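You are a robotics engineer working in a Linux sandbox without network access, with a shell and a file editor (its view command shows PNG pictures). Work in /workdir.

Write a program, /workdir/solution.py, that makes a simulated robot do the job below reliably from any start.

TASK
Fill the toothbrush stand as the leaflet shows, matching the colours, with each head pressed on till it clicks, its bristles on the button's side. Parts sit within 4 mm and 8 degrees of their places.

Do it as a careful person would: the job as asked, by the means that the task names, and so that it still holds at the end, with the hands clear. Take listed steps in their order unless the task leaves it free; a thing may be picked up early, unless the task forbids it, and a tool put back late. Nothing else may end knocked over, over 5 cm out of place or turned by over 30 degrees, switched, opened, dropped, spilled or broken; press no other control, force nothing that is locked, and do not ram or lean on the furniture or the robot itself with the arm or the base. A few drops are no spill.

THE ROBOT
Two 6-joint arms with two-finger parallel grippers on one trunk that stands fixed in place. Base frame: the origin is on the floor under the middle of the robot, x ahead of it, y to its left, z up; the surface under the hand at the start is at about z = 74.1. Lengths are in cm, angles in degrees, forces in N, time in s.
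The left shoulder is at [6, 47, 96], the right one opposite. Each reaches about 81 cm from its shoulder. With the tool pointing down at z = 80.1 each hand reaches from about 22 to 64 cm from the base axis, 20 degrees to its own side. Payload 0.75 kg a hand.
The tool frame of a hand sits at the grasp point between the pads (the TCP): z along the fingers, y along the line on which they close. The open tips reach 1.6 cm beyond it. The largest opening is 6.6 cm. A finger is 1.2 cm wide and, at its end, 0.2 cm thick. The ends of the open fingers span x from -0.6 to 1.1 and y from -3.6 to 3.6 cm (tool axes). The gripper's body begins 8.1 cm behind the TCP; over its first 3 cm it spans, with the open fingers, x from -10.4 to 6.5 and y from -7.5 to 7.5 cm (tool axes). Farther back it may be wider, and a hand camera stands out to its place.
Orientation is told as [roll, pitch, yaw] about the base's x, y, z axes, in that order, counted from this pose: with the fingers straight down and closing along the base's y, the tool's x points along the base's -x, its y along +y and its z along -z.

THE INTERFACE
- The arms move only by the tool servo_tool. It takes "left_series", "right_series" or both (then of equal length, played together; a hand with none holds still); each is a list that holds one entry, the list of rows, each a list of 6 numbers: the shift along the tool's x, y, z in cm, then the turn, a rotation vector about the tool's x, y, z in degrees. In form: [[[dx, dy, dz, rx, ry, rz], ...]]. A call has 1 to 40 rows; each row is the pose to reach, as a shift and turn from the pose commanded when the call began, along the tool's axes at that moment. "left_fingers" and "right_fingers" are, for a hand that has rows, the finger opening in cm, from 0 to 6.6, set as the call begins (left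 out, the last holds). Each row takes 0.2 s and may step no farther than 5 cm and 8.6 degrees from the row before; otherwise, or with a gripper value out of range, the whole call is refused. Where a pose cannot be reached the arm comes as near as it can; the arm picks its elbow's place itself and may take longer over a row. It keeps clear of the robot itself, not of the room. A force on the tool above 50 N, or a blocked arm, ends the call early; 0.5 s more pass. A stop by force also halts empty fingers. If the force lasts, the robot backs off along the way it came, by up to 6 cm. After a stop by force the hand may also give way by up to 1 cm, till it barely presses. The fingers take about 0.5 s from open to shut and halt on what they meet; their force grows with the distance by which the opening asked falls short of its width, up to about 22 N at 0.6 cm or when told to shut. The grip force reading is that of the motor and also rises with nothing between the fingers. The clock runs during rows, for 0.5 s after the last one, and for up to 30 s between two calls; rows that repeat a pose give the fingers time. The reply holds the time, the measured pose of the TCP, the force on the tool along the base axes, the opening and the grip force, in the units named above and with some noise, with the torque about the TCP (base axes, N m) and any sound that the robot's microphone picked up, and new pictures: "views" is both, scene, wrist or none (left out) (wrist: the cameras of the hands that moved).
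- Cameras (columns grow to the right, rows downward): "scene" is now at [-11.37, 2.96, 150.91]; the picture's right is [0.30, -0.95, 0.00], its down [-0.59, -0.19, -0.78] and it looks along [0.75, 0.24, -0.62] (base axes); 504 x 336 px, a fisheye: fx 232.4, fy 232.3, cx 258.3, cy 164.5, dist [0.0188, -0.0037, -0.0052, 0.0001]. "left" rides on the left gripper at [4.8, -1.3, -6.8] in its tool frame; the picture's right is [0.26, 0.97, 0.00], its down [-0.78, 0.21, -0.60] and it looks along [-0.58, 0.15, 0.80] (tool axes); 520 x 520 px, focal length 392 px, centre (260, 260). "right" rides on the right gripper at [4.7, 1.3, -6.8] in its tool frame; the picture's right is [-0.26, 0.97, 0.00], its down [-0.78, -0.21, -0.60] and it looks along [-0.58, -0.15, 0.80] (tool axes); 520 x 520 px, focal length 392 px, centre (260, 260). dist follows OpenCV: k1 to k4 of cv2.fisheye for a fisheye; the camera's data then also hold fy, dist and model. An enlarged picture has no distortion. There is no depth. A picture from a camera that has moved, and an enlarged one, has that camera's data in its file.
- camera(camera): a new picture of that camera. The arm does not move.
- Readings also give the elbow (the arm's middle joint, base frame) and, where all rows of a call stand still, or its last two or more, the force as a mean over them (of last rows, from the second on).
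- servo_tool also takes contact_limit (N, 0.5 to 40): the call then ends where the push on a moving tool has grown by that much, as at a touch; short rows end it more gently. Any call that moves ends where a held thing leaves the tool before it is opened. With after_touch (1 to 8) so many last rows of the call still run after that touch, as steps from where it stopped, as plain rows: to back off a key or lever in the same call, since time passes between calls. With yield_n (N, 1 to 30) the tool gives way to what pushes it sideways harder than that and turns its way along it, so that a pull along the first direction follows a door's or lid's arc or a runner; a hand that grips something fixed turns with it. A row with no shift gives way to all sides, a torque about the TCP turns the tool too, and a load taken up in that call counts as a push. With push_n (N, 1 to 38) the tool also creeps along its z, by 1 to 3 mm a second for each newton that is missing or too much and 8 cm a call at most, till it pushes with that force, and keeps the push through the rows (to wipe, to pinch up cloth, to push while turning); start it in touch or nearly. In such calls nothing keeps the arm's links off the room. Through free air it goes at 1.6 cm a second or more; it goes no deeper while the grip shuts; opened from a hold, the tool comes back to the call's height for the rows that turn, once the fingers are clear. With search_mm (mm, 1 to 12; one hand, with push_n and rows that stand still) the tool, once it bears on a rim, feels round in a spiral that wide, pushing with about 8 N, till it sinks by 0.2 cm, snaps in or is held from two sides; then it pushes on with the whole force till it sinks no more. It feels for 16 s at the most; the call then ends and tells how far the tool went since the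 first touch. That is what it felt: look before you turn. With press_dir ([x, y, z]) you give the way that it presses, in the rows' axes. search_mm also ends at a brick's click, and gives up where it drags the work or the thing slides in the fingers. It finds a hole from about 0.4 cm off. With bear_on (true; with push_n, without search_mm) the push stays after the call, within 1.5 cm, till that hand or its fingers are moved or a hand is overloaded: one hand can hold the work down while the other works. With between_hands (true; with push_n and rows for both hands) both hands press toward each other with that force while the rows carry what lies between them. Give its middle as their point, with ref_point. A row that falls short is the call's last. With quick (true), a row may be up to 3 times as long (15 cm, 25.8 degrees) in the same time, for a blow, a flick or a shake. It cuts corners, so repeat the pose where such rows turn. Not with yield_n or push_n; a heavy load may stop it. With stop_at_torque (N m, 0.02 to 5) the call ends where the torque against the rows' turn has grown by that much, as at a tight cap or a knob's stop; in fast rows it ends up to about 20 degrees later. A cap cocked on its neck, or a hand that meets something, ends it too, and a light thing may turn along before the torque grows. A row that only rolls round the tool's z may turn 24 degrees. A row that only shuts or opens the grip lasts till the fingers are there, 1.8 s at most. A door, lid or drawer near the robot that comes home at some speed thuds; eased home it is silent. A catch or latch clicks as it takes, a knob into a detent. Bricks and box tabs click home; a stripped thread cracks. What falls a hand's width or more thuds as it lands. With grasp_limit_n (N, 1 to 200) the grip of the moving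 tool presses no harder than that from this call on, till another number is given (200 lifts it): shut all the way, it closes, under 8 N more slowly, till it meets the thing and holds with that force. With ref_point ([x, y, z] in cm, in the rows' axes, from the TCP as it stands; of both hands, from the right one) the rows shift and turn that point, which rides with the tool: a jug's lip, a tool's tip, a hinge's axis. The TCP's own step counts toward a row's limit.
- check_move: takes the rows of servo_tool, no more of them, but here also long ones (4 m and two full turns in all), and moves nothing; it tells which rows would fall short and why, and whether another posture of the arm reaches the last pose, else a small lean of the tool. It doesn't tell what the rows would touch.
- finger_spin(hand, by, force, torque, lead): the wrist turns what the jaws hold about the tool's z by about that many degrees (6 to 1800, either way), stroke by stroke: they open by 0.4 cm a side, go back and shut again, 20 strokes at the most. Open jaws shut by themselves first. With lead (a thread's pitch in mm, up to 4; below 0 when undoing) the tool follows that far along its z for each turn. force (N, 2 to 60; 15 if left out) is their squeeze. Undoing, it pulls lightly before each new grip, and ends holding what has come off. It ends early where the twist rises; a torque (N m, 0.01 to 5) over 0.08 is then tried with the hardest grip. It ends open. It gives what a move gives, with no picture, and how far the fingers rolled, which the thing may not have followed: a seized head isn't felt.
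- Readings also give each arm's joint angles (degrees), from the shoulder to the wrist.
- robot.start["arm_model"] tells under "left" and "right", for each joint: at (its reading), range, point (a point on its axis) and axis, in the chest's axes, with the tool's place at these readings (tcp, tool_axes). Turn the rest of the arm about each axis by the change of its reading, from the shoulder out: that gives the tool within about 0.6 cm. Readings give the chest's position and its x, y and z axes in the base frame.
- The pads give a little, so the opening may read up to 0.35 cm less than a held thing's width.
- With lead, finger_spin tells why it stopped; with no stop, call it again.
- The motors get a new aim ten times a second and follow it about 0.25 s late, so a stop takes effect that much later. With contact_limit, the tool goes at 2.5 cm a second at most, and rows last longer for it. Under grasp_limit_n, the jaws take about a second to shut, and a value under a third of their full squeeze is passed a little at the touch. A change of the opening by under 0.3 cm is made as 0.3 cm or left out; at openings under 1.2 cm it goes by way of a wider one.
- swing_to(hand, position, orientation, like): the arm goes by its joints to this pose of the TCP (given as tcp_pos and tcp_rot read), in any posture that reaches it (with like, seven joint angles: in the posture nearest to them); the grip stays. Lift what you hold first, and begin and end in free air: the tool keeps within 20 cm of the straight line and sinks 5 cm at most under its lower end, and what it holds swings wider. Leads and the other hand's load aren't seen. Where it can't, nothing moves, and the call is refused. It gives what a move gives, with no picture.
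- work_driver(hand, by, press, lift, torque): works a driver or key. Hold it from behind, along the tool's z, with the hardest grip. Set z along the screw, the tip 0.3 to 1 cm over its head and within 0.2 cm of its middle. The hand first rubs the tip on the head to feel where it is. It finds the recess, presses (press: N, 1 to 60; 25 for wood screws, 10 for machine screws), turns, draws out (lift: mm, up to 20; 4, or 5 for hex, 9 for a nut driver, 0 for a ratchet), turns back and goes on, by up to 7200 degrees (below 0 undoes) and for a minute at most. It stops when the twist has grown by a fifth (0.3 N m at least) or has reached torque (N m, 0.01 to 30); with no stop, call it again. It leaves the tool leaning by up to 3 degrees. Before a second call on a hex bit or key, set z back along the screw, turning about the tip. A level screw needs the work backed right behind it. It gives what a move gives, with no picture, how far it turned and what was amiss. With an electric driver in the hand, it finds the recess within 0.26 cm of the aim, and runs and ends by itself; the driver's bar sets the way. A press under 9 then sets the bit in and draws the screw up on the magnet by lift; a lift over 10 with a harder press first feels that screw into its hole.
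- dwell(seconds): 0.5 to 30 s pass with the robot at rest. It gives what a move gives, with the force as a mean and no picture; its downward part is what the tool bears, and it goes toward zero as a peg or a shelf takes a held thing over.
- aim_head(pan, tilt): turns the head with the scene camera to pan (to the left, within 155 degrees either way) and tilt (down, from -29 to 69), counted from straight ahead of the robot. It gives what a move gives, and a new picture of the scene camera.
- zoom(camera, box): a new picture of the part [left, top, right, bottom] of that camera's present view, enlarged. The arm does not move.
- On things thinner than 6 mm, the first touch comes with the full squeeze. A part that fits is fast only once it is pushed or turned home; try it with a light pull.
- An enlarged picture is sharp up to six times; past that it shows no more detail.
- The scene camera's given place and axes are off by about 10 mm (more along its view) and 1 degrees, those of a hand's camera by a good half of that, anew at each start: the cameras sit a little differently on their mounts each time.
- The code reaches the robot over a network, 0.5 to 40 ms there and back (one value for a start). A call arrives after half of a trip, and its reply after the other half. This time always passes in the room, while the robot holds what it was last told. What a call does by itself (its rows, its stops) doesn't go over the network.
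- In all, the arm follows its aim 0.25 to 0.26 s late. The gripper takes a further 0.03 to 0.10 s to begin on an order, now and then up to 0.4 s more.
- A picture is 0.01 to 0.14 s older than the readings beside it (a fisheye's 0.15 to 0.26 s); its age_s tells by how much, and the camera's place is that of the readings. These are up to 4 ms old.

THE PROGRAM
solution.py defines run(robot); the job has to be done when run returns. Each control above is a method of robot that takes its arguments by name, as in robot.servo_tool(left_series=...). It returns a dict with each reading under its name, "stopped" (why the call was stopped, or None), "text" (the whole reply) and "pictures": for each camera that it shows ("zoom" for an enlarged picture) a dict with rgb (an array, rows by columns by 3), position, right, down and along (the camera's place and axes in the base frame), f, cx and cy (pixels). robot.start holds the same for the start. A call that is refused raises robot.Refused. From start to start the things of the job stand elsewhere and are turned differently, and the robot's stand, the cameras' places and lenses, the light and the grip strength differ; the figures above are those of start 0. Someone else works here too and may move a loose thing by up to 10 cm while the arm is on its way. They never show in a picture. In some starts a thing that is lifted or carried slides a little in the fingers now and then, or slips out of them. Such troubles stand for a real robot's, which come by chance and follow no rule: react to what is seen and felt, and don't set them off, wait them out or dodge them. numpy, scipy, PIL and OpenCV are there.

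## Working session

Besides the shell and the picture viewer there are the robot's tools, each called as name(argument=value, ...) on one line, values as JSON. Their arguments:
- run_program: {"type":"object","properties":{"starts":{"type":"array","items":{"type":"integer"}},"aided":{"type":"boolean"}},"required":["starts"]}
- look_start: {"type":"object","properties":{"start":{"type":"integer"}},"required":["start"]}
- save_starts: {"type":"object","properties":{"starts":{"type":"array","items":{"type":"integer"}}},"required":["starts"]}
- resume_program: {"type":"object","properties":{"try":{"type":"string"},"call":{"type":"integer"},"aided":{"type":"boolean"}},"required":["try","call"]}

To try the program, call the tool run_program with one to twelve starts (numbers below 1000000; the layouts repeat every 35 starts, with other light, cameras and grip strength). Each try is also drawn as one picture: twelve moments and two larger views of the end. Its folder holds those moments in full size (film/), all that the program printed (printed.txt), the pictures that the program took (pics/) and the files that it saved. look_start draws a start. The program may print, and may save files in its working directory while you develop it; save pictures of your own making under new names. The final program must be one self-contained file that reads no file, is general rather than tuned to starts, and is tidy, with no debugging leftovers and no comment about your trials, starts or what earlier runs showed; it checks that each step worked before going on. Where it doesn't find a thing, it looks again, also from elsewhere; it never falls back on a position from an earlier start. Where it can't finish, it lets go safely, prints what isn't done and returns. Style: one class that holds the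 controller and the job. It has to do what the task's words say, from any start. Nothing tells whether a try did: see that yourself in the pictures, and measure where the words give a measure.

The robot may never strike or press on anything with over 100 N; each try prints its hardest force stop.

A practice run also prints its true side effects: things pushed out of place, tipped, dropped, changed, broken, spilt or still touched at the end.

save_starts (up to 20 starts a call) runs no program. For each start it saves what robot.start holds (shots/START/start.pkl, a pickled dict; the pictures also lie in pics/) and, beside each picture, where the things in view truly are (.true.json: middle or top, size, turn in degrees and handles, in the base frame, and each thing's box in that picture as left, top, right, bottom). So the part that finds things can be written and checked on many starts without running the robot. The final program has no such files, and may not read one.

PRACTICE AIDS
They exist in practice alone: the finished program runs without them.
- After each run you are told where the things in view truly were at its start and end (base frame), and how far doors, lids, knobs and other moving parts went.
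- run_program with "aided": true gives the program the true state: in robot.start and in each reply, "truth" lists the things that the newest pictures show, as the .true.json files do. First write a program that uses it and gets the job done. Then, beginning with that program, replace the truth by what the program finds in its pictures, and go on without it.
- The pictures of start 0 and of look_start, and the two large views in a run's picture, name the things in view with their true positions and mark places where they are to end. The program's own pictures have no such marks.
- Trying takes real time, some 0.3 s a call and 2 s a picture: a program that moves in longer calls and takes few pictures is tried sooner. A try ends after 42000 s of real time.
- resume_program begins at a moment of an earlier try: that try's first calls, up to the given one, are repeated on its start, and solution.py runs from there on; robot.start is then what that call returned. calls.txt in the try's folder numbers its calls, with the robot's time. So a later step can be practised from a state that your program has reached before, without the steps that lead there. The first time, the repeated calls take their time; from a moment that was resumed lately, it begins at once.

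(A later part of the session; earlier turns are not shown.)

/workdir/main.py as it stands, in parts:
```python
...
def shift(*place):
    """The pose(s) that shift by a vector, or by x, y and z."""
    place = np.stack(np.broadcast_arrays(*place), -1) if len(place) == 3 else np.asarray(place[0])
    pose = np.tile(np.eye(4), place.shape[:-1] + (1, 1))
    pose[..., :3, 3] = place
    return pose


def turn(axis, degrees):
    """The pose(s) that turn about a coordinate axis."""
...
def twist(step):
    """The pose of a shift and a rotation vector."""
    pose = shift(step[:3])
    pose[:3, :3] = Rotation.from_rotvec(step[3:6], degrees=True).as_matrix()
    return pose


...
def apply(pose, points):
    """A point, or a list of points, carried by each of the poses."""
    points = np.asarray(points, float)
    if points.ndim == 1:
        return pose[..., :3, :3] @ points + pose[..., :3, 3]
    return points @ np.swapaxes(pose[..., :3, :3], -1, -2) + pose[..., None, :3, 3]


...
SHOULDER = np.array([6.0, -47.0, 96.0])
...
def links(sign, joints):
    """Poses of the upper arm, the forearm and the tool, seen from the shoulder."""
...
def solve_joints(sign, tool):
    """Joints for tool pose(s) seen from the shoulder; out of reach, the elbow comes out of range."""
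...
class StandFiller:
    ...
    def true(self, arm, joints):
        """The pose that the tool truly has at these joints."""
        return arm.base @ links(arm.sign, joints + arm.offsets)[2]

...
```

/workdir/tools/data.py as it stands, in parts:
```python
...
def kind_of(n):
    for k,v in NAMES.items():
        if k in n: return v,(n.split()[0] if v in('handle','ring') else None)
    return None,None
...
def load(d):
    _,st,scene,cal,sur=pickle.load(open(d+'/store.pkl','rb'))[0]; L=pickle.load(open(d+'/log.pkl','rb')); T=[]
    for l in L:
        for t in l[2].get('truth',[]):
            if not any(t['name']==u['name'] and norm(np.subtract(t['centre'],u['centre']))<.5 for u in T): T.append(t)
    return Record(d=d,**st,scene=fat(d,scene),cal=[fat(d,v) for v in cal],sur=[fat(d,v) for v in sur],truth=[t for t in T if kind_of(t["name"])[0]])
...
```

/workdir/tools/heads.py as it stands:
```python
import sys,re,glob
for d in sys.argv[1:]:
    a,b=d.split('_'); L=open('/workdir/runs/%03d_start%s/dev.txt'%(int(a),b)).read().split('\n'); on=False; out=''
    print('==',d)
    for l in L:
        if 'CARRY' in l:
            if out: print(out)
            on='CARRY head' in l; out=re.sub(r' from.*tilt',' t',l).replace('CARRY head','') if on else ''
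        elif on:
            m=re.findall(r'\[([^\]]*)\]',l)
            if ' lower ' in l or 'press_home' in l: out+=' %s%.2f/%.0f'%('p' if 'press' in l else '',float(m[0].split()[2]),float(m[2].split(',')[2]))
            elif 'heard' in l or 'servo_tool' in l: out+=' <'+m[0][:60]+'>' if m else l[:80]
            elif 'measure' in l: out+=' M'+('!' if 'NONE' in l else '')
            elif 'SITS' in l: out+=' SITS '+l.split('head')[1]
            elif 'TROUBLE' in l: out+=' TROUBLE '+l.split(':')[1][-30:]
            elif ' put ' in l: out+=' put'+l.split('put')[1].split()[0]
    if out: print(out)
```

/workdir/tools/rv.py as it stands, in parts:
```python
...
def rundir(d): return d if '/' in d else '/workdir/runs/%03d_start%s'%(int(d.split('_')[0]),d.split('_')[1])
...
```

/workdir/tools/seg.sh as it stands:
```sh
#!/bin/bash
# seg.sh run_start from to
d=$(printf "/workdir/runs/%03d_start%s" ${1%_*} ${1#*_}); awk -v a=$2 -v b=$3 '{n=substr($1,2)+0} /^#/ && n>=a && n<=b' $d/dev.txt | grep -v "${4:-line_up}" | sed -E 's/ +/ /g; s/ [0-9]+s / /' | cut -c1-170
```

```bash
cd /workdir && cat > tools/lag.py <<'EOF'
import sys; sys.path.insert(0,'/workdir/tools')
from rv import *
def chain(d):
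    L=pickle.load(open(d+'/log.pkl','rb')); out=[]
    pr={int(l.split()[0][1:]) for l in open(d+'/dev.txt') if l[0]=='#' and (' lower ' in l or 'press_home' in l)}
    for a,sg in (('left',-1),('right',1)):
        sh=shift(SHOULDER*(1,sg,1)); cmd=None; last=None
        for k,l in enumerate(L):
            r=l[2]
            if a+'_tcp_pos' not in r: continue
            ro,pi,ya=r[a+'_tcp_rot']; P=shift(r[a+'_tcp_pos'])@turn(Z,ya)@turn(Y,pi)@turn(X,ro)@turn(Y,180); q=np.delete(r[a+'_joint angles'],2)
            if cmd is None or l[0]=='swing_to' and l[1]['hand']==a: cmd=P if cmd is None else shift(l[1]['position'])@turn(Z,l[1]['orientation'][2])@turn(Y,l[1]['orientation'][1])@turn(X,l[1]['orientation'][0])@turn(Y,180)
            if a+'_series' in l[1]:
                Q=solve_joints(sg,inv(sh)@np.array([cmd]+[cmd@twist(np.array(x)) for x in l[1][a+'_series'][0]])); cmd=cmd@twist(np.array(l[1][a+'_series'][0][-1]))
                if r['stopped'] or 'out of reach' in r['text']: cmd=P
                else: out.append(Record(k=k,arm=a,Q=Q,q=q,q0=last,contact=k in pr,f=np.array(r[a+'_force']),t=np.array(r[a+'_wrist_torque']),P=P,sg=sg))
            last=q
    return out
def grav(q):
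    u,f,t=links(1,q*(0,1,1,1,1,1)); el=f[...,0,3]; wr=apply(t,[0,0,-20])[...,0]; hd=apply(t,[0,0,-12])[...,0]
    return el,wr-el,hd-wr
if __name__=='__main__':
    W=330; img=np.full((3*W,4*W,3),255,np.uint8)
    for n,st in enumerate((1,2,4,5,6,9,10,11,12,13)):
        col=[int(c) for c in cv2.applyColorMap(np.uint8([[n*28]]),cv2.COLORMAP_JET)[0,0]]
        for c in chain(rundir('18_%d'%st)):
            el,fo,hd=grav(c.q); g=[(3.45*el+2.2*fo+hd)*.0981,(2.2*fo+hd)*.0981*2,hd*.0981*10+8]
            for row,j in enumerate((1,2,4)):
                d=c.Q[-1,j]-c.Q[:,j]; i=np.flatnonzero(np.abs(d)>2.5)
                if len(i) and not c.contact:
                    for cl in ([int(d[i[-1]]>0)+2*(c.arm=='right')]):
                        x=int(g[row]/18*W); y=int(W*.7-(c.q[j]-c.Q[-1,j])*W/5)
                        if 0<x<W and 0<y<W: cv2.circle(img,(cl*W+x,row*W+y),1,col,-1)
    for row in range(3):
        for v in (-1,0,1,2,3): y=row*W+int(W*.7-v*W/5); img[y,::(1 if v==0 else 6)]=0
    img[:,::W]=0; cv2.imwrite('/tmp/a.png',img)
EOF
python3 tools/lag.py
```

```text
Traceback (most recent call last):
  File "/workdir/tools/lag.py", line 2, in <module>
    from rv import *
  File "/workdir/tools/rv.py", line 4, in <module>
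    exec(open('/workdir/src/z_dev.py').read()+' pass')
    ~~~~^^^^^^^^^^^^^^^^^^^^^^^^^^^^^^^^^^^^^^^^^^^^^^
  File "<string>", line 80
    pass
        ^
IndentationError: unindent does not match any outer indentation level
```

View /tmp/a.png

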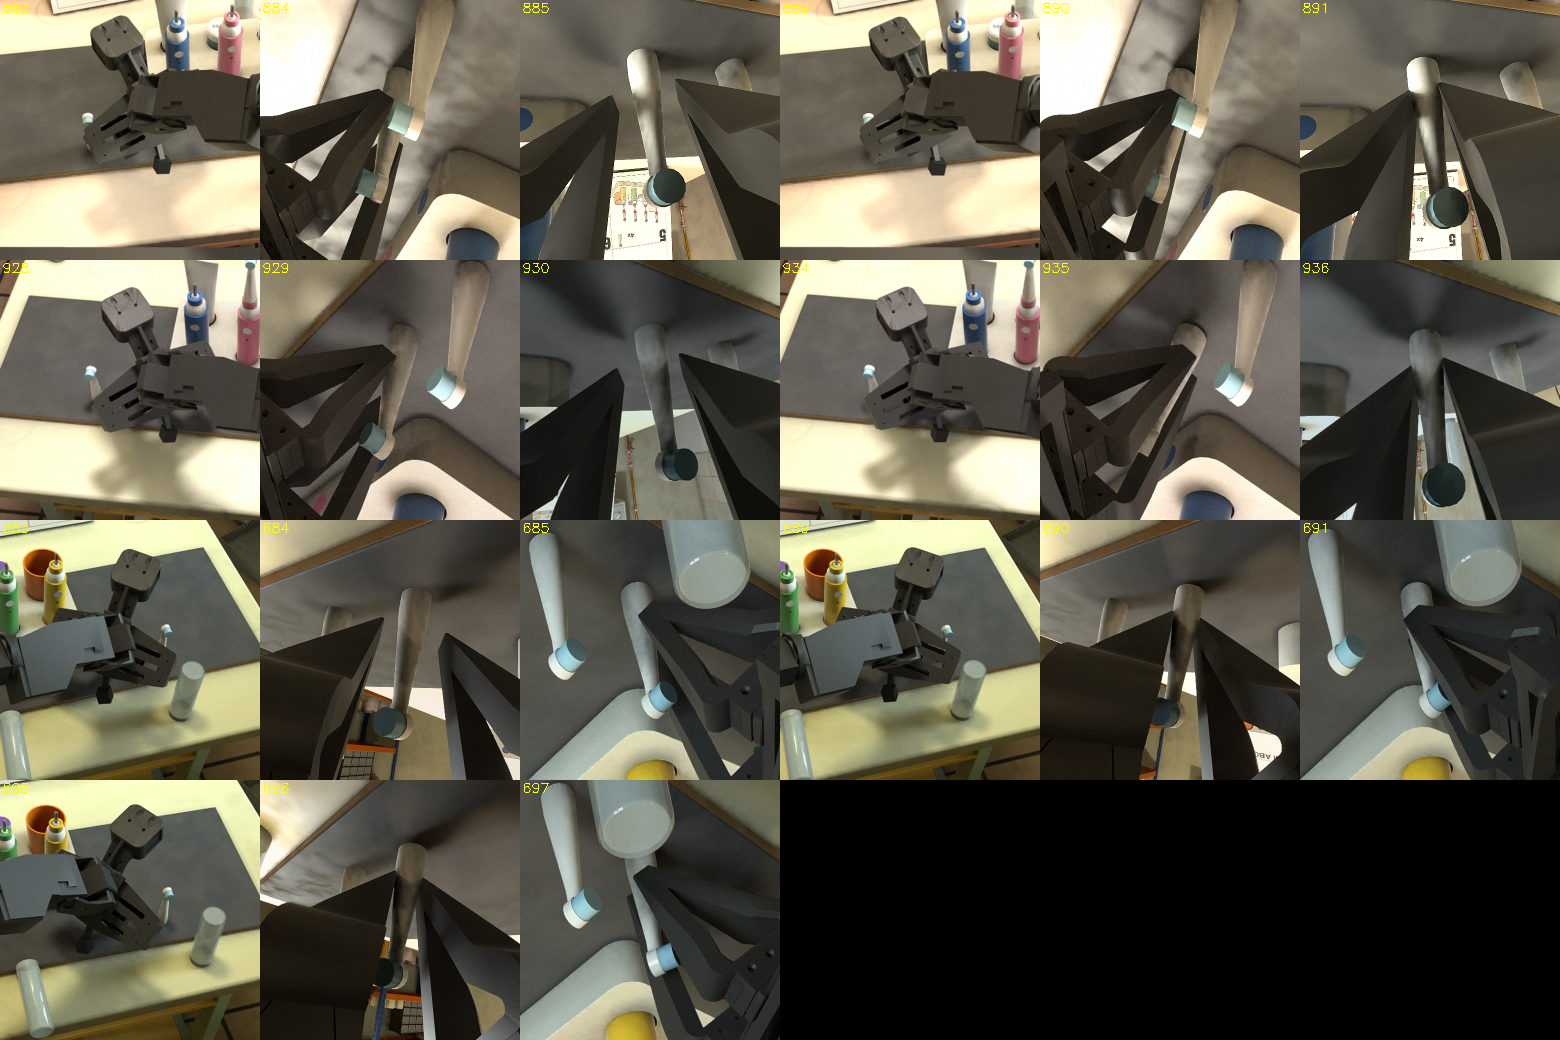

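```bash
cd /workdir && sed -i "s/read()+' pass')/read())/" tools/rv.py && cat > /tmp/t.py <<'EOF'
import sys; sys.path.insert(0,'/workdir/tools')
from lag import *
D={}
for st in (1,2,4,5,6,9,10,11,12,13):
    for c in chain(rundir('18_%d'%st)):
        el,fo,hd=grav(c.q); g={1:(3.45*el+2.2*fo+hd)*.0981,2:(2.2*fo+hd)*.0981,4:hd*.0981,0:0,3:0,5:0}
        for j in range(6):
            d=c.Q[-1,j]-c.Q[:,j]; i=np.flatnonzero(np.abs(d)>(3 if j in(1,2) else 1.2))
            if len(i) and not c.contact and norm(c.f)<14: D.setdefault((j,int(d[i[-1]]>0)),[]).append((st*2+(c.arm=='right'),g[j],c.q[j]-c.Q[-1,j],abs(d).max()))
for k in sorted(D):
    A=np.array(D[k])
    for nm,B in (('small',A[A[:,3]<10]),('big',A[A[:,3]>=10])):
        bins=np.percentile(B[:,1],[0,20,40,60,80,100])
        print('J%d dir%d %s n%d'%(k[0]+1,k[1],nm,len(B)),' '.join('g%.1f: %.2f±%.2f'%(B[m,1].mean(),B[m,2].mean(),B[m,2].std()) for m in ([(B[:,1]>=a)&(B[:,1]<=b) for a,b in zip(bins,bins[1:])] if bins[-1] else [B[:,1]==0])))
    if k[0] in(1,2):
        p=np.polyfit(A[:,1],A[:,2],1); r=A[:,2]-np.polyval(p,A[:,1]); print('   fit',p.round(3).tolist(),'per arm',np.array([r[A[:,0]==a].mean() for a in np.unique(A[:,0])]).round(1))
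EOF
python3 /tmp/t.py
```

```text
J1 dir0 small n113 g0.0: 0.14±0.11
J1 dir0 big n506 g0.0: 0.17±0.31
J1 dir1 small n184 g0.0: -0.16±0.13
J1 dir1 big n542 g0.0: -0.13±0.14
J2 dir0 small n364 g8.9: 1.50±0.35 g11.7: 1.88±0.34 g13.5: 2.10±0.33 g14.8: 2.24±0.46 g15.9: 2.41±0.42
J2 dir0 big n570 g2.0: 0.56±0.17 g2.4: 0.56±0.15 g4.8: 0.82±0.39 g10.2: 1.60±0.36 g13.8: 2.17±0.25
   fit [0.138, 0.228] per arm [ 0.  -0.   0.   0.  -0.   0.  -0.  -0.  -0.1 -0.  -0.   0.2  0.1 -0.  -0.1 -0.   0.  -0.1  0.1  0. ]
J2 dir1 small n341 g9.3: 0.26±0.15 g11.7: 0.36±0.14 g13.6: 0.46±0.17 g14.9: 0.48±0.23 g15.9: 0.52±0.58
J2 dir1 big n643 g7.8: 0.19±0.15 g10.5: 0.27±0.13 g12.3: 0.34±0.14 g14.2: 0.41±0.20 g15.6: 0.52±0.33
   fit [0.04, -0.125] per arm [ 0.1  0.1  0.   0.   0.  -0.  -0.1 -0.  -0.1 -0.1  0.   0.1 -0.   0.   0.   0.1 -0.  -0.   0.  -0.1]
J3 dir0 small n264 g5.0: 0.62±0.30 g6.0: 0.76±0.32 g6.4: 0.89±0.32 g6.6: 1.01±0.48 g6.8: 0.64±1.22
J3 dir0 big n521 g5.6: 0.68±0.27 g6.2: 0.78±0.34 g6.4: 0.82±0.48 g6.6: 0.89±0.45 g6.7: 0.78±0.58
   fit [0.084, 0.261] per arm [-0.   0.   0.1 -0.1 -0.1  0.   0.2  0.1  0.2  0.   0.1 -0.1 -0.1  0.   0.1 -0.4  0.1 -0.  -0.1  0.2]
J3 dir1 small n875 g5.9: 0.07±0.29 g6.5: 0.10±0.41 g6.6: 0.15±0.58 g6.7: 0.09±0.57 g6.8: -0.45±0.71
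J3 dir1 big n578 g5.9: 0.01±0.23 g6.4: 0.01±0.15 g6.4: -0.02±0.16 g6.5: -0.00±0.25 g6.7: 0.09±0.37
   fit [-0.092, 0.595] per arm [ 0.  -0.   0.2  0.   0.  -0.2  0.1  0.1  0.1  0.1 -0.   0.   0.1  0.2  0.2 -0.5 -0.   0.1 -0.   0.2]
J4 dir0 small n493 g0.0: 0.19±0.32
J4 dir0 big n469 g0.0: 0.20±0.26
J4 dir1 small n365 g0.0: -0.13±0.32
J4 dir1 big n493 g0.0: -0.43±0.26
J5 dir0 small n1259 g0.0: 0.20±0.32 g0.2: 0.16±0.34 g0.2: 0.25±0.45 g0.3: 0.39±0.36 g0.4: 0.47±0.38
J5 dir0 big n579 g-0.0: 0.19±0.23 g0.1: 0.27±0.24 g0.3: 0.29±0.24 g0.3: 0.32±0.26 g0.4: 0.38±0.24
J5 dir1 small n540 g-0.1: -0.19±0.21 g0.1: -0.15±0.26 g0.2: -0.02±0.31 g0.3: -0.00±0.33 g0.4: 0.06±0.33
J5 dir1 big n498 g-0.1: -0.24±0.19 g-0.0: -0.21±0.21 g0.0: -0.21±0.24 g0.1: -0.17±0.34 g0.3: -0.02±0.39
J6 dir0 small n436 g0.0: 0.09±0.30
J6 dir0 big n548 g0.0: 0.16±0.34
J6 dir1 small n619 g0.0: -0.22±0.32
J6 dir1 big n537 g0.0: -0.25±0.27
```

```bash
cd /workdir && python3 tools/heads.py 18_2 | tail -1 | sed -E 's/( p-0\.[0-9]+\/[0-9]+){6,}/ ...&/' | cut -c1-1500; tools/seg.sh 18_2 976 1085 'line_up\|press_home\|lower'; python3 tools/heads.py 18_6 18_9 18_10 18_11 18_12 | cut -c1-520 | sed -E 's/ [0-9]+s / /; s/cost [0-9.]+ grip//'
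```

```text
#936 1535s  right cost 0.1 grip h3.1 tilt 25 t 0.2 yaw 18 M M M put1 M 1.80/2 0.98/1 0.24/2 ... p-0.07/2 p-0.08/6 p-0.07/10 p-0.08/13 p-0.10/14 p-0.06/16 p-0.07/20 p-0.10/22 p-0.09/21 p-0.08/23 p-0.08/27 p-0.10/28 p-0.10/31 p-0.11/30 p-0.14/33 p-0.18/35 p-0.17/35 p-0.19/36 p-0.18/39 p-3.18/22 p-0.74/-2 M 1.68/0 1.18/1 0.34/2 p-0.15/1 p-0.51/2 p-0.88/2 p-1.42/2 p-1.95/1 p-2.42/-0 p-2.58/1 p-2.98/1 p-3.31/1 p-3.58/3 p-3.99/2 p-4.48/1 p-4.92/2 p-5.25/1 p-5.55/2 p-5.80/2 p-5.95/5 p-5.95/9 p-5.96/14 p-5.98/16 p-0.54/-3 M 1.75/2 1.13/2 0.31/2 p-0.09/2 p-0.63/1 p-0.97/1 p-1.26/2 p-1.62/2 p-2.08/2 p-2.39/2 p-2.91/1 p-3.23/0 p-3.77/1 p-4.32/1 p-4.56/1 p-4.82/1 p-5.32/2 p-5.65/2 p-5.75/4 p-5.79/8 p-5.87/10 p-5.88/16 p-5.89/16 p-0.81/-3 M 1.64/2 1.01/2 0.20/2 p-0.34/1 p-0.67/1 p-0.94/2 p-1.37/2 p-2.19/1 p-2.41/1 p-2.84/0 p-3.07/2 p-3.51/1 p-3.83/2 p-4.40/0 p-4.75/2 p-5.08/1 p-5.14/5 p-5.12/13 p-5.12/12 p-5.13/12 p-5.18/15 p-5.18/18 p-5.13/22 p-0.51/-1 TROUBLE ead does not go into its place putNone M!
#985 measure head 3 d [ -0.11 -0.13 0.28 4.88 -11.29 12.97] e0.29 c0.93 s1.0
#1017 measure head 3 d [-0.12 -0.05 0.18 -0.97 2.19 1.04] e0.25 c0.87 s1.0
#1049 measure head 3 d [-0.12 -0.11 0.6 -0.79 -4.71 0.41] e0.31 c0.87 s0.8
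#1078 TROUBLE RuntimeError: the head does not go into its place
#1079 put None [ 57.09 -34.68 74.42] tilt 0.0 yaw -7
#1083 measure head 3 NONE
#1083 Traceback (most recent call last):
#1083 cpu 155 real 2384
== 18_6
#723  left  h2.8 tilt 8 t 0.4 yaw 12 M M M put1 M 1.77/2 1.36/3 0.70/6 p0.47/11 p0.41/14 p0.39/12 <'heard: snap'> p0.08/12 p0.23/-1 M SITS  True [ 0.    0.06  0.05  0.48  0.05 -0.39]
#771  left  h2.8 tilt 8 t 0.4 yaw 11 M M M put2 M 2.51/18 M 2.39/17 2.38/19 M 2.32/14 2.30/17 M 2.27/13 <'heard: snap'> 2.10/15 TROUBLE ead does not go into its place putNone M!
== 18_9
#676  left  h3.0 tilt 38 t 0.4 yaw 12 M M M put1 <'stopped in row 6 (left hand): the force on the tool passed > M putNone M 0.34/6 0.16/4 M
#729  left  h3.0 tilt 33 t 0.5 yaw -2 M M M put1 M 1.66/2 0.96/1 0.03/0 p-0.26/1 p-0.55/2 p-1.09/0 p-1.34/2 p-1.76/2 p-2.32/1 p-2.64/2 p-2.97/1 p-3.37/2 p-3.65/2 p-3.96/3 p-3.96/6 p-3.93/10 p-3.97/15 p-3.97/18 p-3.98/19 p-3.98/22 p-3.96/23 p-3.98/28 p-4.00/28 p-0.65/-3 M 1.61/1 0.93/1 0.15/2 p-0.22/2 p-0.74/2 p-1.04/1 p-1.45/2 p-1.92/1 p-2.20/1 p-2.64/1 p-3.13/1 p-3.37/2 p-3.80/2 p-3.88/4 p-3.89/10 p-3.90/14 p-3.89/15 p-3.91/18 p-3.90/20 p-3.90/22 p-3.93/25 p-3.93/28 p-3.90/28 p-0.63/-3 M 1.55/2 
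#895  left  h3.0 tilt 28 t 0.3 yaw -3 M M M put1 M 1.49/2 0.87/2 0.12/2 p-0.30/1 p-0.75/2 p-1.28/1 p-1.45/2 p-1.93/2 p-2.28/1 p-2.76/2 p-2.91/2 p-3.20/6 p-3.19/8 p-3.19/12 p-3.21/16 p-3.21/16 p-3.22/20 p-3.25/21 p-3.27/23 p-3.24/25 p-3.30/30 p-3.31/31 p-3.34/32 p-0.58/-2 M 1.65/1 0.90/3 0.17/1 p-0.19/2 p-0.57/1 p-1.00/1 p-1.33/2 p-1.75/2 p-2.22/2 p-2.59/2 p-2.77/4 p-3.36/1 p-3.57/3 p-3.78/6 p-3.95/7 p-4.07/10 p-4.25/9 p-4.41/11 p-4.64/12 p-4.86/15 p-5.01/16 p-5.14/18 p-5.20/24 p-0.61/-2 M 1.65/1 
#1059  left  h3.0 tilt 31 t 0.3 yaw -1 M M M put1 M 1.57/1 0.91/2 0.32/2 p-0.31/1 p-0.74/1 p-1.10/1 p-1.32/1 p-1.87/0 p-2.14/2 p-2.67/1 p-3.04/1 p-3.28/2 p-3.67/1 p-3.76/5 p-3.88/8 p-3.97/10 p-4.10/12 p-4.15/14 p-4.27/15 p-4.36/18 p-4.44/18 p-4.46/21 p-4.55/22 p-0.48/-3 M 1.49/1 0.82/2 0.23/2 p-0.25/1 p-0.62/1 p-1.00/1 p-1.58/2 p-1.78/2 p-2.20/2 p-2.75/1 p-2.98/2 p-3.44/1 p-3.88/1 p-4.05/3 p-4.48/2 p-4.87/3 p-5.23/3 p-5.24/6 p-5.25/9 p-5.29/14 p-5.31/16 p-5.30/18 p-5.35/20 p-0.42/-1 M 1.66/1 0.85
#1226  left  h3.0 tilt 27 t 0.5 yaw -1 M M M put1 M 1.50/2 0.81/0 0.16/1 p-0.15/2 p-0.63/1 p-1.05/1 p-1.42/1 p-1.93/2 p-2.31/1 p-2.61/2 p-3.05/2 p-3.62/0 p-3.86/1 p-4.32/2 p-4.36/6 p-5.08/2 p-5.30/3 p-5.32/6 p-5.36/8 p-5.40/13 p-5.47/14 p-5.49/16 p-5.52/21 p-0.61/-2 M 1.64/2 0.93/2 0.28/2 p-0.09/2 p-0.51/1 p-0.89/2 p-1.28/2 p-1.70/2 p-2.16/1 p-2.47/2 p-2.98/2 p-3.48/1 p-3.71/1 p-4.22/1 p-4.43/3 p-4.93/2 p-4.99/4 p-5.57/3 p-5.63/6 p-5.63/8 p-5.63/12 p-5.64/16 p-5.70/17 p-0.62/-4 M 1.55/1 0.86/2 0.
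== 18_10
#657  left  h2.9 tilt 15 t 0.2 yaw -5 M M M put1 M 1.79/1 1.34/2 1.25/5 M 1.54/1 1.46/3 1.40/6 M 1.43/0 1.32/2 1.22/6 M 1.71/1 1.36/3 1.27/6 TROUBLE ead does not go into its place putNone M 0.18/2 0.04/9 M
#743  left  h3.0 tilt 18 t 0.2 yaw 11 M M M put1 M 1.79/1 1.30/2 0.94/7 p0.55/8 p0.52/10 p0.51/9 p0.49/12 p0.46/14 p0.44/16 p0.42/18 p0.36/20 p0.33/22 p0.31/22 p0.29/24 <'heard: snap'> p-0.11/26 p0.30/-2 M SITS  True [-0.01  0.07 -0.02  0.27  0.29  2.95]
#802  right  h2.8 tilt 8 t 0.5 yaw -5 M M M put2 M 1.53/2 1.30/4 0.63/8 p0.56/11 p0.54/12 p0.53/15 p0.49/15 p0.42/18 p0.42/22 p0.40/22 <'heard: snap'> p-0.05/22 p0.06/-2 M SITS  True [ 0.12  0.   -0.09 -0.23 -0.03 -4.95]
#852  left  h2.9 tilt 15 t 0.2 yaw -4 M M M put0 M 1.76/1 1.24/5 0.60/9 p0.54/10 p0.47/12 p0.47/13 p0.45/16 p0.41/16 p0.39/19 p0.35/20 p0.36/22 <'heard: snap'> p-0.12/23 p0.09/-2 M SITS  True [-0.05  0.01  0.01  0.07  0.24 -0.33]
#906  right  h2.9 tilt 15 t 0.4 yaw -4 M M M put3 M 1.60/2 1.26/6 0.81/7 p0.57/12 p0.51/14 p0.47/16 p0.46/16 p0.43/21 p0.38/22 <'heard: snap'> p-0.03/23 p-0.03/-3 M SITS  True [ 0.02 -0.   -0.08  0.26  0.09 -2.32]
== 18_11
#704  right  h2.9 tilt 45 t 0.3 yaw 14 M M M put1 M 1.87/3 1.17/1 0.81/6 p0.65/6 p0.54/10 p0.51/8 p0.47/10 p0.42/11 p0.44/13 p0.38/15 p0.37/15 p0.35/17 p0.33/19 p0.29/20 <'heard: snap'> p-0.10/22 p0.79/-0 M SITS  True [ 0.    0.09 -0.09  0.54 -0.14 -2.83]
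#760  left  h2.8 tilt 8 t 0.1 yaw 15 M M M put2 M 1.29/1 1.17/4 1.11/6 M 2.04/18 1.85/23 M 1.99/3 1.81/8 M 1.92/7 1.48/5 0.90/5 p0.13/2 p-0.35/3 p-1.18/1 p-1.28/1 p-1.60/2 p-1.90/0 p-2.33/2 p-2.57/2 p-2.85/2 p-3.08/3 p-3.51/4 p-3.91/2 p-4.05/4 p-4.45/5 p-4.63/5 p-4.86/6 p-5.21/7 p-5.90/5 p-6.82/1 p-7.04/2 <'stopped in row 16 (left hand): the held thing left the tool> M
#876  right  h3.0 tilt 30 t 0.2 yaw 14 M M M put2 M 1.58/1 1.54/-0 1.05/1 p-0.17/-2 p-0.56/-1 p-0.79/0 p-1.43/0 p-1.74/-0 p-1.60/0 p-1.58/0 p-2.13/0 p-2.41/2 p-2.88/1 p-3.20/0 p-3.67/1 p-3.81/1 p-4.28/2 p-4.70/3 p-5.10/0 p-5.77/1 p-6.02/1 p-6.34/3 p-6.65/2 p0.05/-2 M 1.43/-0 0.54/-0 0.59/0 p-0.48/-0 p-0.84/-1 p-1.10/-2 p-1.04/-1 p-1.06/-1 p-1.60/0 p-1.92/1 p-2.49/-0 p-2.85/1 p-3.39/1 p-3.52/7 p-3.57/10 p-3.54/7 p-3.52/11 p-3.57/12 p-3.54/13 p-3.55/15 p-3.56/17 p-3.60/17 p-3.54/20 p0.39/-2 M 1.40/
#1047  right  h3.0 tilt 33 t 0.5 yaw -29 M M M put2 M 1.51/1 0.96/2 0.18/0 p-0.08/2 p-0.47/1 p-1.45/1 p-1.41/1 p-1.73/0 p-1.80/2 p-2.54/1 p-3.13/2 p-3.46/1 p-3.65/2 p-3.95/2 p-4.59/1 p-4.74/1 p-5.28/1 p-5.74/1 p-6.22/1 p-6.50/1 p-6.68/2 p-7.40/0 p-7.89/2 p-1.05/-2 M 1.68/2 0.99/2 0.12/1 p-0.31/1 p-0.28/1 p-1.10/1 p-1.13/2 p-1.47/2 p-2.23/0 p-2.68/1 p-2.80/1 p-3.73/0 p-3.85/1 p-4.09/0 p-4.41/2 p-4.80/1 p-5.24/1 p-5.62/2 p-5.98/2 p-6.52/2 p-7.16/0 p-7.58/1 p-7.78/2 p-0.98/-2 M 1.60/1 0.78/3 0.19/2 
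#1213  right  h3.0 tilt 36 t 0.1 yaw 11 M M M put2 M 1.93/1 1.36/0 0.80/2 p0.16/1 p-0.44/0 p-0.81/-1 p-0.93/1 p-1.03/1 p-1.41/2 p-2.04/0 p-2.68/-1 p-2.65/1 p-3.02/2 p-3.65/1 p-4.23/2 p-4.40/2 p-4.66/1 p-5.11/1 p-5.78/1 p-6.06/2 p-6.31/2 p-6.55/2 p-7.37/1 p-0.54/-2 M 1.52/2 0.94/2 0.20/2 p-0.20/2 p-0.60/2 p-1.15/2 p-1.29/2 p-1.71/2 p-2.00/2 p-2.88/1 p-3.09/1 p-3.23/1 p-3.83/2 p-4.23/2 p-4.58/1 p-5.03/2 p-5.40/2 p-5.78/1 p-6.07/0 p-6.85/1 p-7.04/2 p-7.35/1 p-7.75/1 p-1.31/-3 M 1.59/2 0.90/1 0.29/1 
#1380  right  h3.0 tilt 31 t 1.9 yaw -17 M M M put2 M 1.59/1 1.27/2 0.74/2 p-0.10/1 p-0.61/-1 p-1.03/1 p-1.45/1 p-1.87/0 p-1.99/1 p-2.24/2 p-2.72/1 p-3.03/2 p-3.34/2 p-3.86/1 p-4.11/2 p-4.50/1 p-4.88/2 p-5.40/2 p-5.77/1 p-6.56/2 p-6.44/1 p-7.23/2 p-7.41/2 p-0.81/-2 M 1.28/1 1.13/1 0.55/1 p-0.05/2 p-0.27/1 p-0.63/2 p-1.39/1 p-1.59/2 p-2.00/1 p-2.22/2 p-3.01/0 p-3.18/2 p-3.52/2 p-4.10/0 p-4.37/2 p-4.77/2 p-5.41/0 p-5.49/3 p-5.95/1 p-6.27/1 p-7.07/1 p-7.10/0 p-7.60/2 p-0.52/-2 M 1.43/1 1.14/-0 0.87/
#1550  right  h3.0 tilt 34 t 1.3 yaw -3 M M M put2 M 1.99/-0 1.54/0 1.24/2 M 1.34/-0 0.91/1 0.44/2 p-0.58/-0 p-1.08/-1 p-1.57/-1 p-1.79/0 p-1.67/0 p-1.87/1 p-2.18/2 p-2.44/2 p-3.01/2 p-3.20/3 p-3.19/6 p-3.26/8 p-3.22/12 p-3.25/13 p-3.25/14 p-3.24/14 p-3.21/17 p-3.30/20 p-3.20/19 p-3.29/23 p-0.39/-2 M 1.54/1 1.19/2 0.19/1 p-0.02/1 p-0.86/0 p-1.30/0 p-1.74/-0 p-1.82/1 p-1.99/2 p-2.26/1 p-2.75/2 p-3.11/1 p-3.20/2 p-3.20/8 p-3.20/13 p-3.25/14 p-3.18/13 p-3.27/17 p-3.21/16 p-3.21/20 p-3.23/22 p-3.22/2
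#1707  right  h3.0 tilt 30 t 0.4 yaw -46 M M M put2 M 2.37/-2 1.43/1 0.42/1 p-0.16/-1 p-0.13/-1 p-0.69/0 p-1.06/-1 p-1.12/0 p-1.39/-1 p-1.89/1 p-2.35/1 p-2.58/-0 p-3.09/0 p-3.13/1 p-3.84/1 p-3.77/2 p-4.35/1 p-5.13/0 p-5.25/1 p-5.38/2 p-6.08/1 p-6.13/0 p-6.63/2 p0.18/-2 M 1.68/1 1.22/1 0.59/1 p-0.21/0 p-0.49/1 p-1.01/-0 p-1.26/0 p-1.20/2 p-1.81/1 p-2.68/-0 p-2.83/2 p-2.97/1 p-3.46/1 p-3.85/2 p-4.26/2 p-4.59/3 p-5.18/1 p-5.42/1 p-5.81/1 p-6.48/1 p-6.60/2 p-7.25/1 p-7.53/1 p-0.79/-2 M 1.55/0 1.20/0 
#1882  left  h2.8 tilt 8 t 0.3 yaw 15 M M M put2 M 1.56/-2 0.92/0 0.25/0 p-0.08/0 p-0.73/0 p-0.92/0 p-1.40/-0 p-1.77/-1 p-1.43/-0 p-1.70/2 p-2.07/-0 p-2.63/2 p-3.24/1 p-3.59/1 p-3.94/1 p-4.54/1 p-4.75/1 p-5.19/1 p-5.50/1 p-5.88/0 p-6.47/1 p-6.99/1 p-7.32/1 p0.05/-1 M 1.41/-1 1.09/1 0.90/1 p-0.34/-0 p-0.75/-1 p-1.29/-1 p-1.39/-1 p-1.53/1 p-1.90/-0 p-2.07/0 p-2.38/0 p-3.04/1 p-3.22/1 p-3.75/1 p-3.94/1 p-4.52/-0 p-5.12/0 p-5.30/2 p-5.75/0 p-6.01/1 p-6.46/1 p-6.91/0 p-7.19/1 p-0.13/-3 M 1.45/-0 1.19/
#2055  left  h2.8 tilt 10 t 0.2 yaw 59 M M M put2 M 1.07/0 0.52/-1 0.13/0 p-0.40/1 p-0.78/-0 p-1.53/-1 p-1.92/-0 p-2.12/0 p-2.36/0 p-2.51/-0 p-2.84/1 p-3.12/1 p-3.61/1 p-4.08/0 p-4.67/0 p-5.09/2 p-5.51/2 p-5.75/1 p-6.42/1 p-6.66/1 p-6.74/2 p-7.32/2 p-7.72/1 p-0.38/-3 M 1.37/1 0.53/-1 -0.05/2 p-0.56/1 p-0.81/1 p-1.43/0 p-1.79/1 p-2.20/1 p-2.85/0 p-3.17/-1 p-3.45/2 p-3.72/2 p-4.37/1 p-4.74/0 p-5.11/0 p-5.39/1 p-5.71/2 p-6.16/1 p-6.51/2 p-7.16/0 p-7.38/1 p-7.82/1 p-8.01/3 p-1.20/-3 M 1.64/1 0.56/1 -
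#2224  left  h2.8 tilt 13 t 0.1 yaw 45 M M M put2 M 1.37/1 0.73/2 0.02/2 p-0.60/1 p-1.15/-0 p-1.23/1 p-1.59/2 p-1.90/2 p-2.50/1 p-2.66/2 p-2.96/1 p-3.36/2 p-4.20/-0 p-4.38/1 p-4.77/1 p-5.08/1 p-5.52/0 p-6.06/1 p-6.42/1 p-6.67/1 p-7.07/1 p-7.58/2 p-7.84/2 p-0.87/-2 M 1.44/1 0.66/3 0.04/2 p-0.48/2 p-0.87/1 p-1.17/1 p-1.42/2 p-1.96/2 p-2.24/1 p-2.64/2 p-3.11/0 p-3.70/1 p-4.02/2 p-4.68/0 p-4.71/2 p-5.17/1 p-5.46/2 p-5.99/2 p-6.57/0 p-6.68/1 p-7.18/1 p-7.58/2 p-7.89/2 p-1.02/-2 M 1.36/-1 0.90/2 0.31/1
#2395  left  h2.8 tilt 9 t 0.2 yaw 46 M M M put2 M 1.83/0 1.31/1 0.30/1 p-0.19/1 p-0.23/1 p-0.77/-0 p-1.36/0 p-1.36/1 p-1.72/2 p-2.35/1 p-2.86/1 p-3.30/2 p-3.44/1 p-4.13/1 p-4.34/1 p-4.82/-0 p-5.21/2 p-5.51/1 p-5.93/1 p-6.16/1 p-6.52/1 p-6.91/1 p-7.41/2 p-0.48/-2 M 1.33/2 0.89/2 -0.10/1 p-0.92/0 p-1.28/-0 p-1.47/1 p-1.51/0 p-1.80/2 p-2.11/2 p-2.70/-0 p-3.06/1 p-3.32/1 p-3.73/2 p-4.47/0 p-4.54/1 p-5.22/1 p-5.67/1 p-5.78/1 p-6.18/1 p-6.72/0 p-7.22/1 p-7.44/2 p-7.80/2 p-0.79/-3 M 1.43/1 1.21/2 0.44/
== 18_12
#686  right  h3.0 tilt 23 t 0.3 yaw 0 M M M put1 M 1.72/0 1.21/3 0.83/5 p0.47/10 p0.37/12 p0.36/14 p0.33/15 p0.30/15 <'heard: snap'> p-0.05/15 p0.15/-1 M SITS  True [-0.07  0.01 -0.05  0.05  0.2   0.16]
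#735  right  h3.0 tilt 15 t 0.1 yaw 1 M M M put2 M 1.73/1 1.24/4 1.14/4 M 2.47/19 2.38/23 M 1.53/1 0.80/0 0.12/2 p-0.68/0 p-0.85/3 p-0.97/5 p-1.01/5 p-1.03/9 p-1.02/10 p-1.08/13 p-1.13/14 p-1.22/18 <'heard: snap'> p-1.54/18 p-0.30/-3 M! TROUBLE  the head is not where it was
#825  left  h3.9 tilt 8 t 0.2 yaw 1 M M M put0 M 1.67/1 1.22/2 1.07/5 p0.77/5 p0.53/6 p0.47/7 p0.38/12 p0.00/13 <'heard: snap'> p-0.08/14 p0.68/-2 M SITS  False [ 0.05  0.11 -0.08  0.72  0.58  9.92] TROUBLE  the head does not sit right
#875  left  h3.1 tilt 33 t 0.8 yaw 11 M M M put0 M 1.59/0 0.85/1 0.13/0 p-0.09/6 p-0.10/8 p-0.11/11 p-0.12/12 p-0.11/14 p-0.13/16 p-0.12/17 p-0.14/19 p-0.14/20 p-0.23/24 p-0.28/23 p-1.33/20 p-1.35/26 p-1.36/27 p-1.37/30 p-1.37/32 p-1.40/36 p-1.41/42 p-0.87/-4 M 1.68/0 1.03/2 1.03/10 p1.01/12 p1.01/14 p0.97/16 p0.96/18 p0.96/20 p0.95/22 p0.95/24 p0.95/26 p0.95/28 p0.93/30 p0.95/32 p0.94/35 p0.94/36 p0.93/37 p0.91/42 p1.02/1 M 1.74/1 1.06/0 0.33/0 p-0.17/0 p-0.45/0 p-0.44/6 p-0.44/9 p-0.46/12 p-0.4
```

```bash
cd /workdir && tools/seg.sh 18_9 729 750 'line_up\|creep'; python3 tools/rv.py 18_9 748 18_2 955 985 18_1 825 18_12 862 18_10 960
```

```text
#729 detect 7 views: head [33.33 24.06 74.3 ] tilt 0.2 yaw 12; head [ 40.93 -14.07 74.28] tilt 0.4 yaw 10; head [32.34 29.32 74.21] tilt 0.4 yaw 11; cover [32.55 35.92 74
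#729 CARRY head left cost 0.2 grip h3.0 tilt 33 from [40.54 -9.55 74.29] tilt 0.5 yaw -2
#734 measure head 3 d [ 0.01 0.06 -0.02 0.12 -0.11 0.53] e0.56 c0.97 s1.8
#738 measure head 3 d [-0.01 -0.03 0.06 -0.04 0.01 0.67] e0.51 c0.86 s1.7
#740 width 1.22 200 32.9
#744 measure head 3 d [ 0.19 -0.24 -0.05 -7.38 -6.39 -5.41] e0.63 c0.87 s0.7
#744 put 1 [45.69 9.52 87.54] tilt 0.2 yaw 12
#748 measure head 3 d [-0.01 -0. 0.04 -0.41 -0.23 -0.06] e0.63 c0.93 s0.8
#750 lower [ 0.04 -0.03 1.66] [ 0. -0. -0.2] [0.9, -0.5, 1.6]
```

View /tmp/a.png

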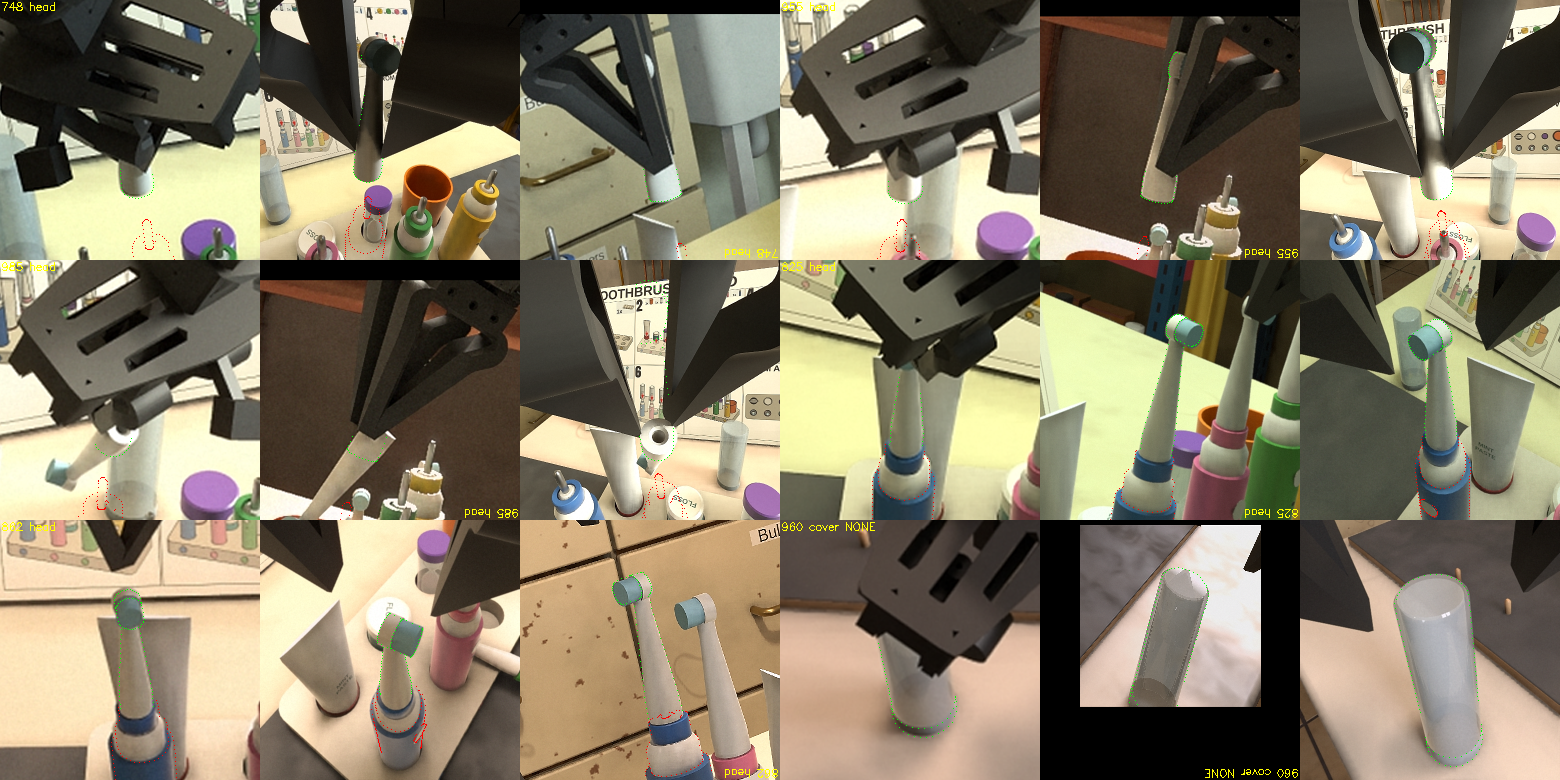

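```bash
cd /workdir && cat > /tmp/t.py <<'EOF'
import cv2,glob,numpy as np
ims=[]
for st in (13,10):
    fs=sorted(glob.glob('/workdir/runs/018_start%d/pano*.jpg'%st),key=lambda f:int(f.split('pano')[1][:-4]))
    ims.append(np.hstack([cv2.resize(cv2.imread(f)[230:800,270:1570],None,fx=.62,fy=.62,interpolation=cv2.INTER_AREA) for f in (fs[0],fs[-1])]))
cv2.imwrite('/tmp/a.png',np.vstack(ims))
EOF
python3 /tmp/t.py
```

```text
(no output)
```

View /tmp/a.png

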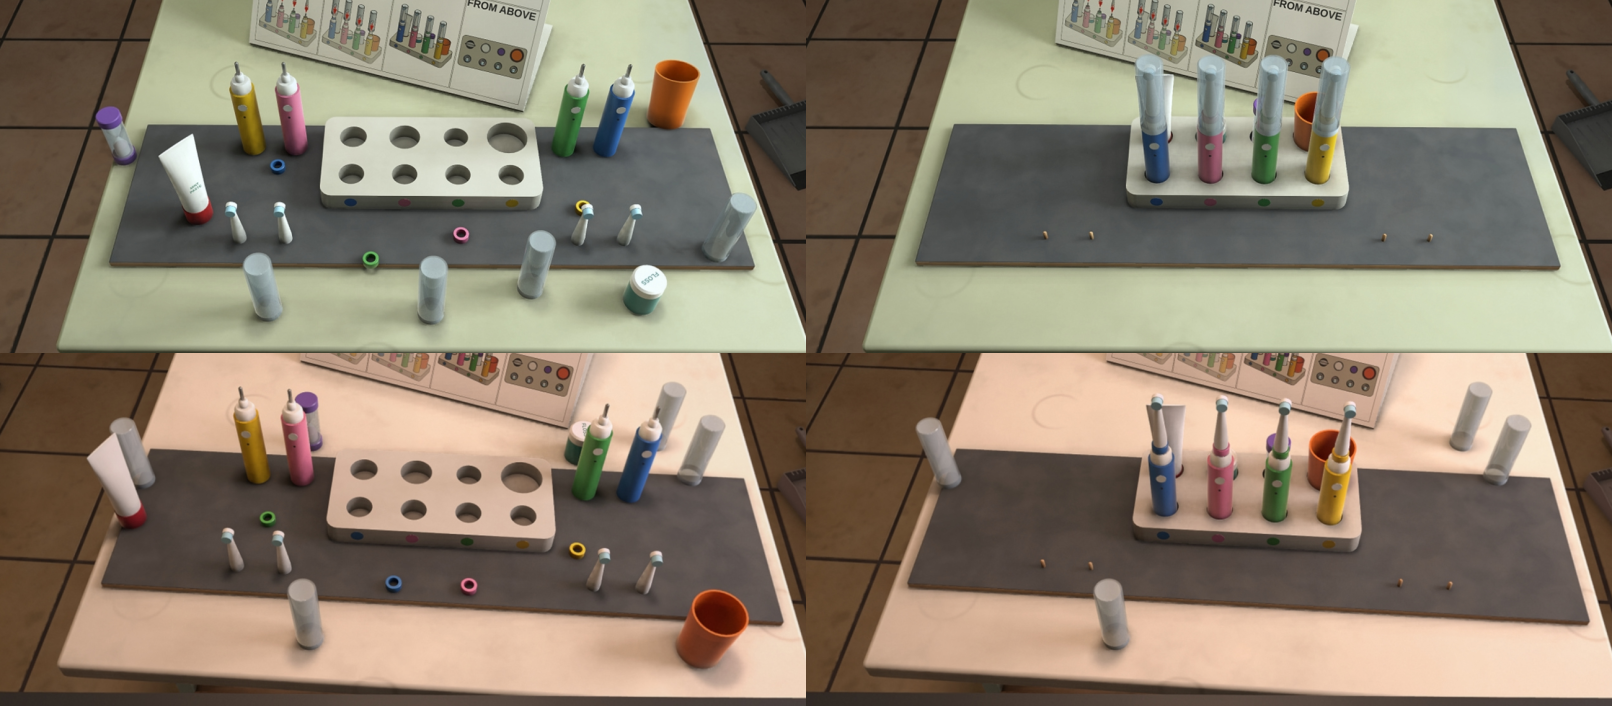

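```bash
cd /workdir
cat > /tmp/t.py <<'EOF'
import sys; sys.path.insert(0,'/workdir/tools')
from rv import *
d=rundir('18_13'); L=pickle.load(open(d+'/log.pkl','rb'))
for k in range(790,812): print(k,L[k][0],L[k][1].get('camera'),len(L[k][2].get('truth') or []),' '.join((kind_of(t['name'])[0] or t['name'])[:2] for t in L[k][2].get('truth') or []))
print(L[796][2]['truth'][:1])
EOF
python3 /tmp/t.py; tail -3 runs/018_start13/printed.txt | cut -c1-300
```

```text
790 servo_tool None 16 ha ri co ha ri co ha ri co ha ri co tu fl ti mu
791 servo_tool None 16 ha ri co ha ri co ha ri co ha ri co tu fl ti mu
792 servo_tool None 16 ha ri co ha ri co ha ri co ha ri co tu fl ti mu
793 servo_tool None 16 ha ri co ha ri co ha ri co ha ri co tu fl ti mu
794 zoom scene 16 ha ri co ha ri co ha ri co ha ri co tu fl ti mu
795 zoom left 16 ha ri co ha ri co ha ri co ha ri co tu fl ti mu
796 zoom right 16 ha ri co ha ri co ha ri co ha ri co tu fl ti mu
797 servo_tool None 16 ha ri co ha ri co ha ri co ha ri co tu fl ti mu
798 servo_tool None 16 ha ri co ha ri co ha ri co ha ri co tu fl ti mu
799 zoom scene 16 ha ri co ha ri co ha ri co ha ri co tu fl ti mu
800 zoom scene 16 ha ri co ha ri co ha ri co ha ri co tu fl ti mu
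801 zoom scene 16 ha ri co ha ri co ha ri co ha ri co tu fl ti mu
802 zoom scene 16 ha ri co ha ri co ha ri co ha ri co tu fl ti mu
803 zoom scene 16 ha ri co ha ri co ha ri co ha ri co tu fl ti mu
804 zoom scene 16 ha ri co ha ri co ha ri co ha ri co tu fl ti mu
805 zoom scene 16 ha ri co ha ri co ha ri co ha ri co tu fl ti mu
806 zoom scene 16 ha ri co ha ri co ha ri co ha ri co tu fl ti mu
807 zoom scene 16 ha ri co ha ri co ha ri co ha ri co tu fl ti mu
808 camera left 16 ha ri co ha ri co ha ri co ha ri co tu fl ti mu
809 camera right 16 ha ri co ha ri co ha ri co ha ri co tu fl ti mu
810 servo_tool None 16 ha ri co ha ri co ha ri co ha ri co tu fl ti mu
811 zoom scene 16 ha ri co ha ri co ha ri co ha ri co tu fl ti mu
[{'name': 'blue toothbrush handle', 'centre': [44.3, 5.4, 82.3], 'size': [2.9, 2.9, 14.6], 'yaw': -90.0, 'tilt': 0, 'foot_top_z': [75.0, 89.6]}]
Trying again: the head does not go into its place.
```

```bash
cd /workdir && cat > /tmp/t.py <<'EOF'
import json,glob
for s in sorted(int(d.split('/')[-1]) for d in glob.glob('shots/*')):
    T={}
    for f in glob.glob('shots/%d/pics/*.true.json'%s):
        J=json.load(open(f)); J=J if isinstance(J,list) else J.get('things',J)
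        for t in J: T[t['name'],tuple(t.get('centre',t.get('top',())))]=t
    print(s,*[k+':'+','.join('%d'%t.get('yaw',999) for (n,_),t in T.items() if k in n) for k in ('handle','new brush','stand','paste')], sorted({n for n,_ in T if not any(k in n for k in('handle','ring','cover','new brush','paste','floss','timer','mug'))}) if s<2 else '')
EOF
python3 /tmp/t.py
```

```text
0 handle:-96,-96,-96,-96 new brush:-96,-96,-96 stand: paste:-11 []
1 handle:-97,-97,-97,-97 new brush: stand: paste:115 []
2 handle:-82,-82,-82,-82 new brush: stand: paste:-47 
3 handle:-79,-79,-79,-79 new brush: stand: paste:-112 
4 handle:-96,-96,-96,-96 new brush: stand: paste:-15 
5 handle:-99,-99,-99,-99 new brush: stand: paste:-55 
6 handle:-79,-79,-79,-79 new brush: stand: paste:105 
7 handle:-103,-103,-103,-103 new brush:-103 stand: paste:-119 
8 handle:-87,-87,-87,-87 new brush: stand: paste:-29 
9 handle:-76,-76,-76,-76 new brush:-76,-76 stand: paste:95 
10 handle:-93,-93,-93,-93 new brush: stand: paste:152 
11 handle:-76,-76,-76,-76 new brush:-76 stand: paste:-94 
12 handle:-89,-89,-89,-89 new brush: stand: paste:-161 
13 handle:-91,-91,-91,-91 new brush: stand: paste:-45 
14 handle:-87,-87,-87,-87 new brush: stand: paste:-121 
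15 handle:-83,-83,-83,-83 new brush: stand: paste:143 
16 handle:-103,-103,-103,-103 new brush: stand: paste:157 
18 handle:-81,-81,-81,-81 new brush: stand: paste:-69 
19 handle:-87,-87,-87,-87 new brush: stand: paste:-84 
```

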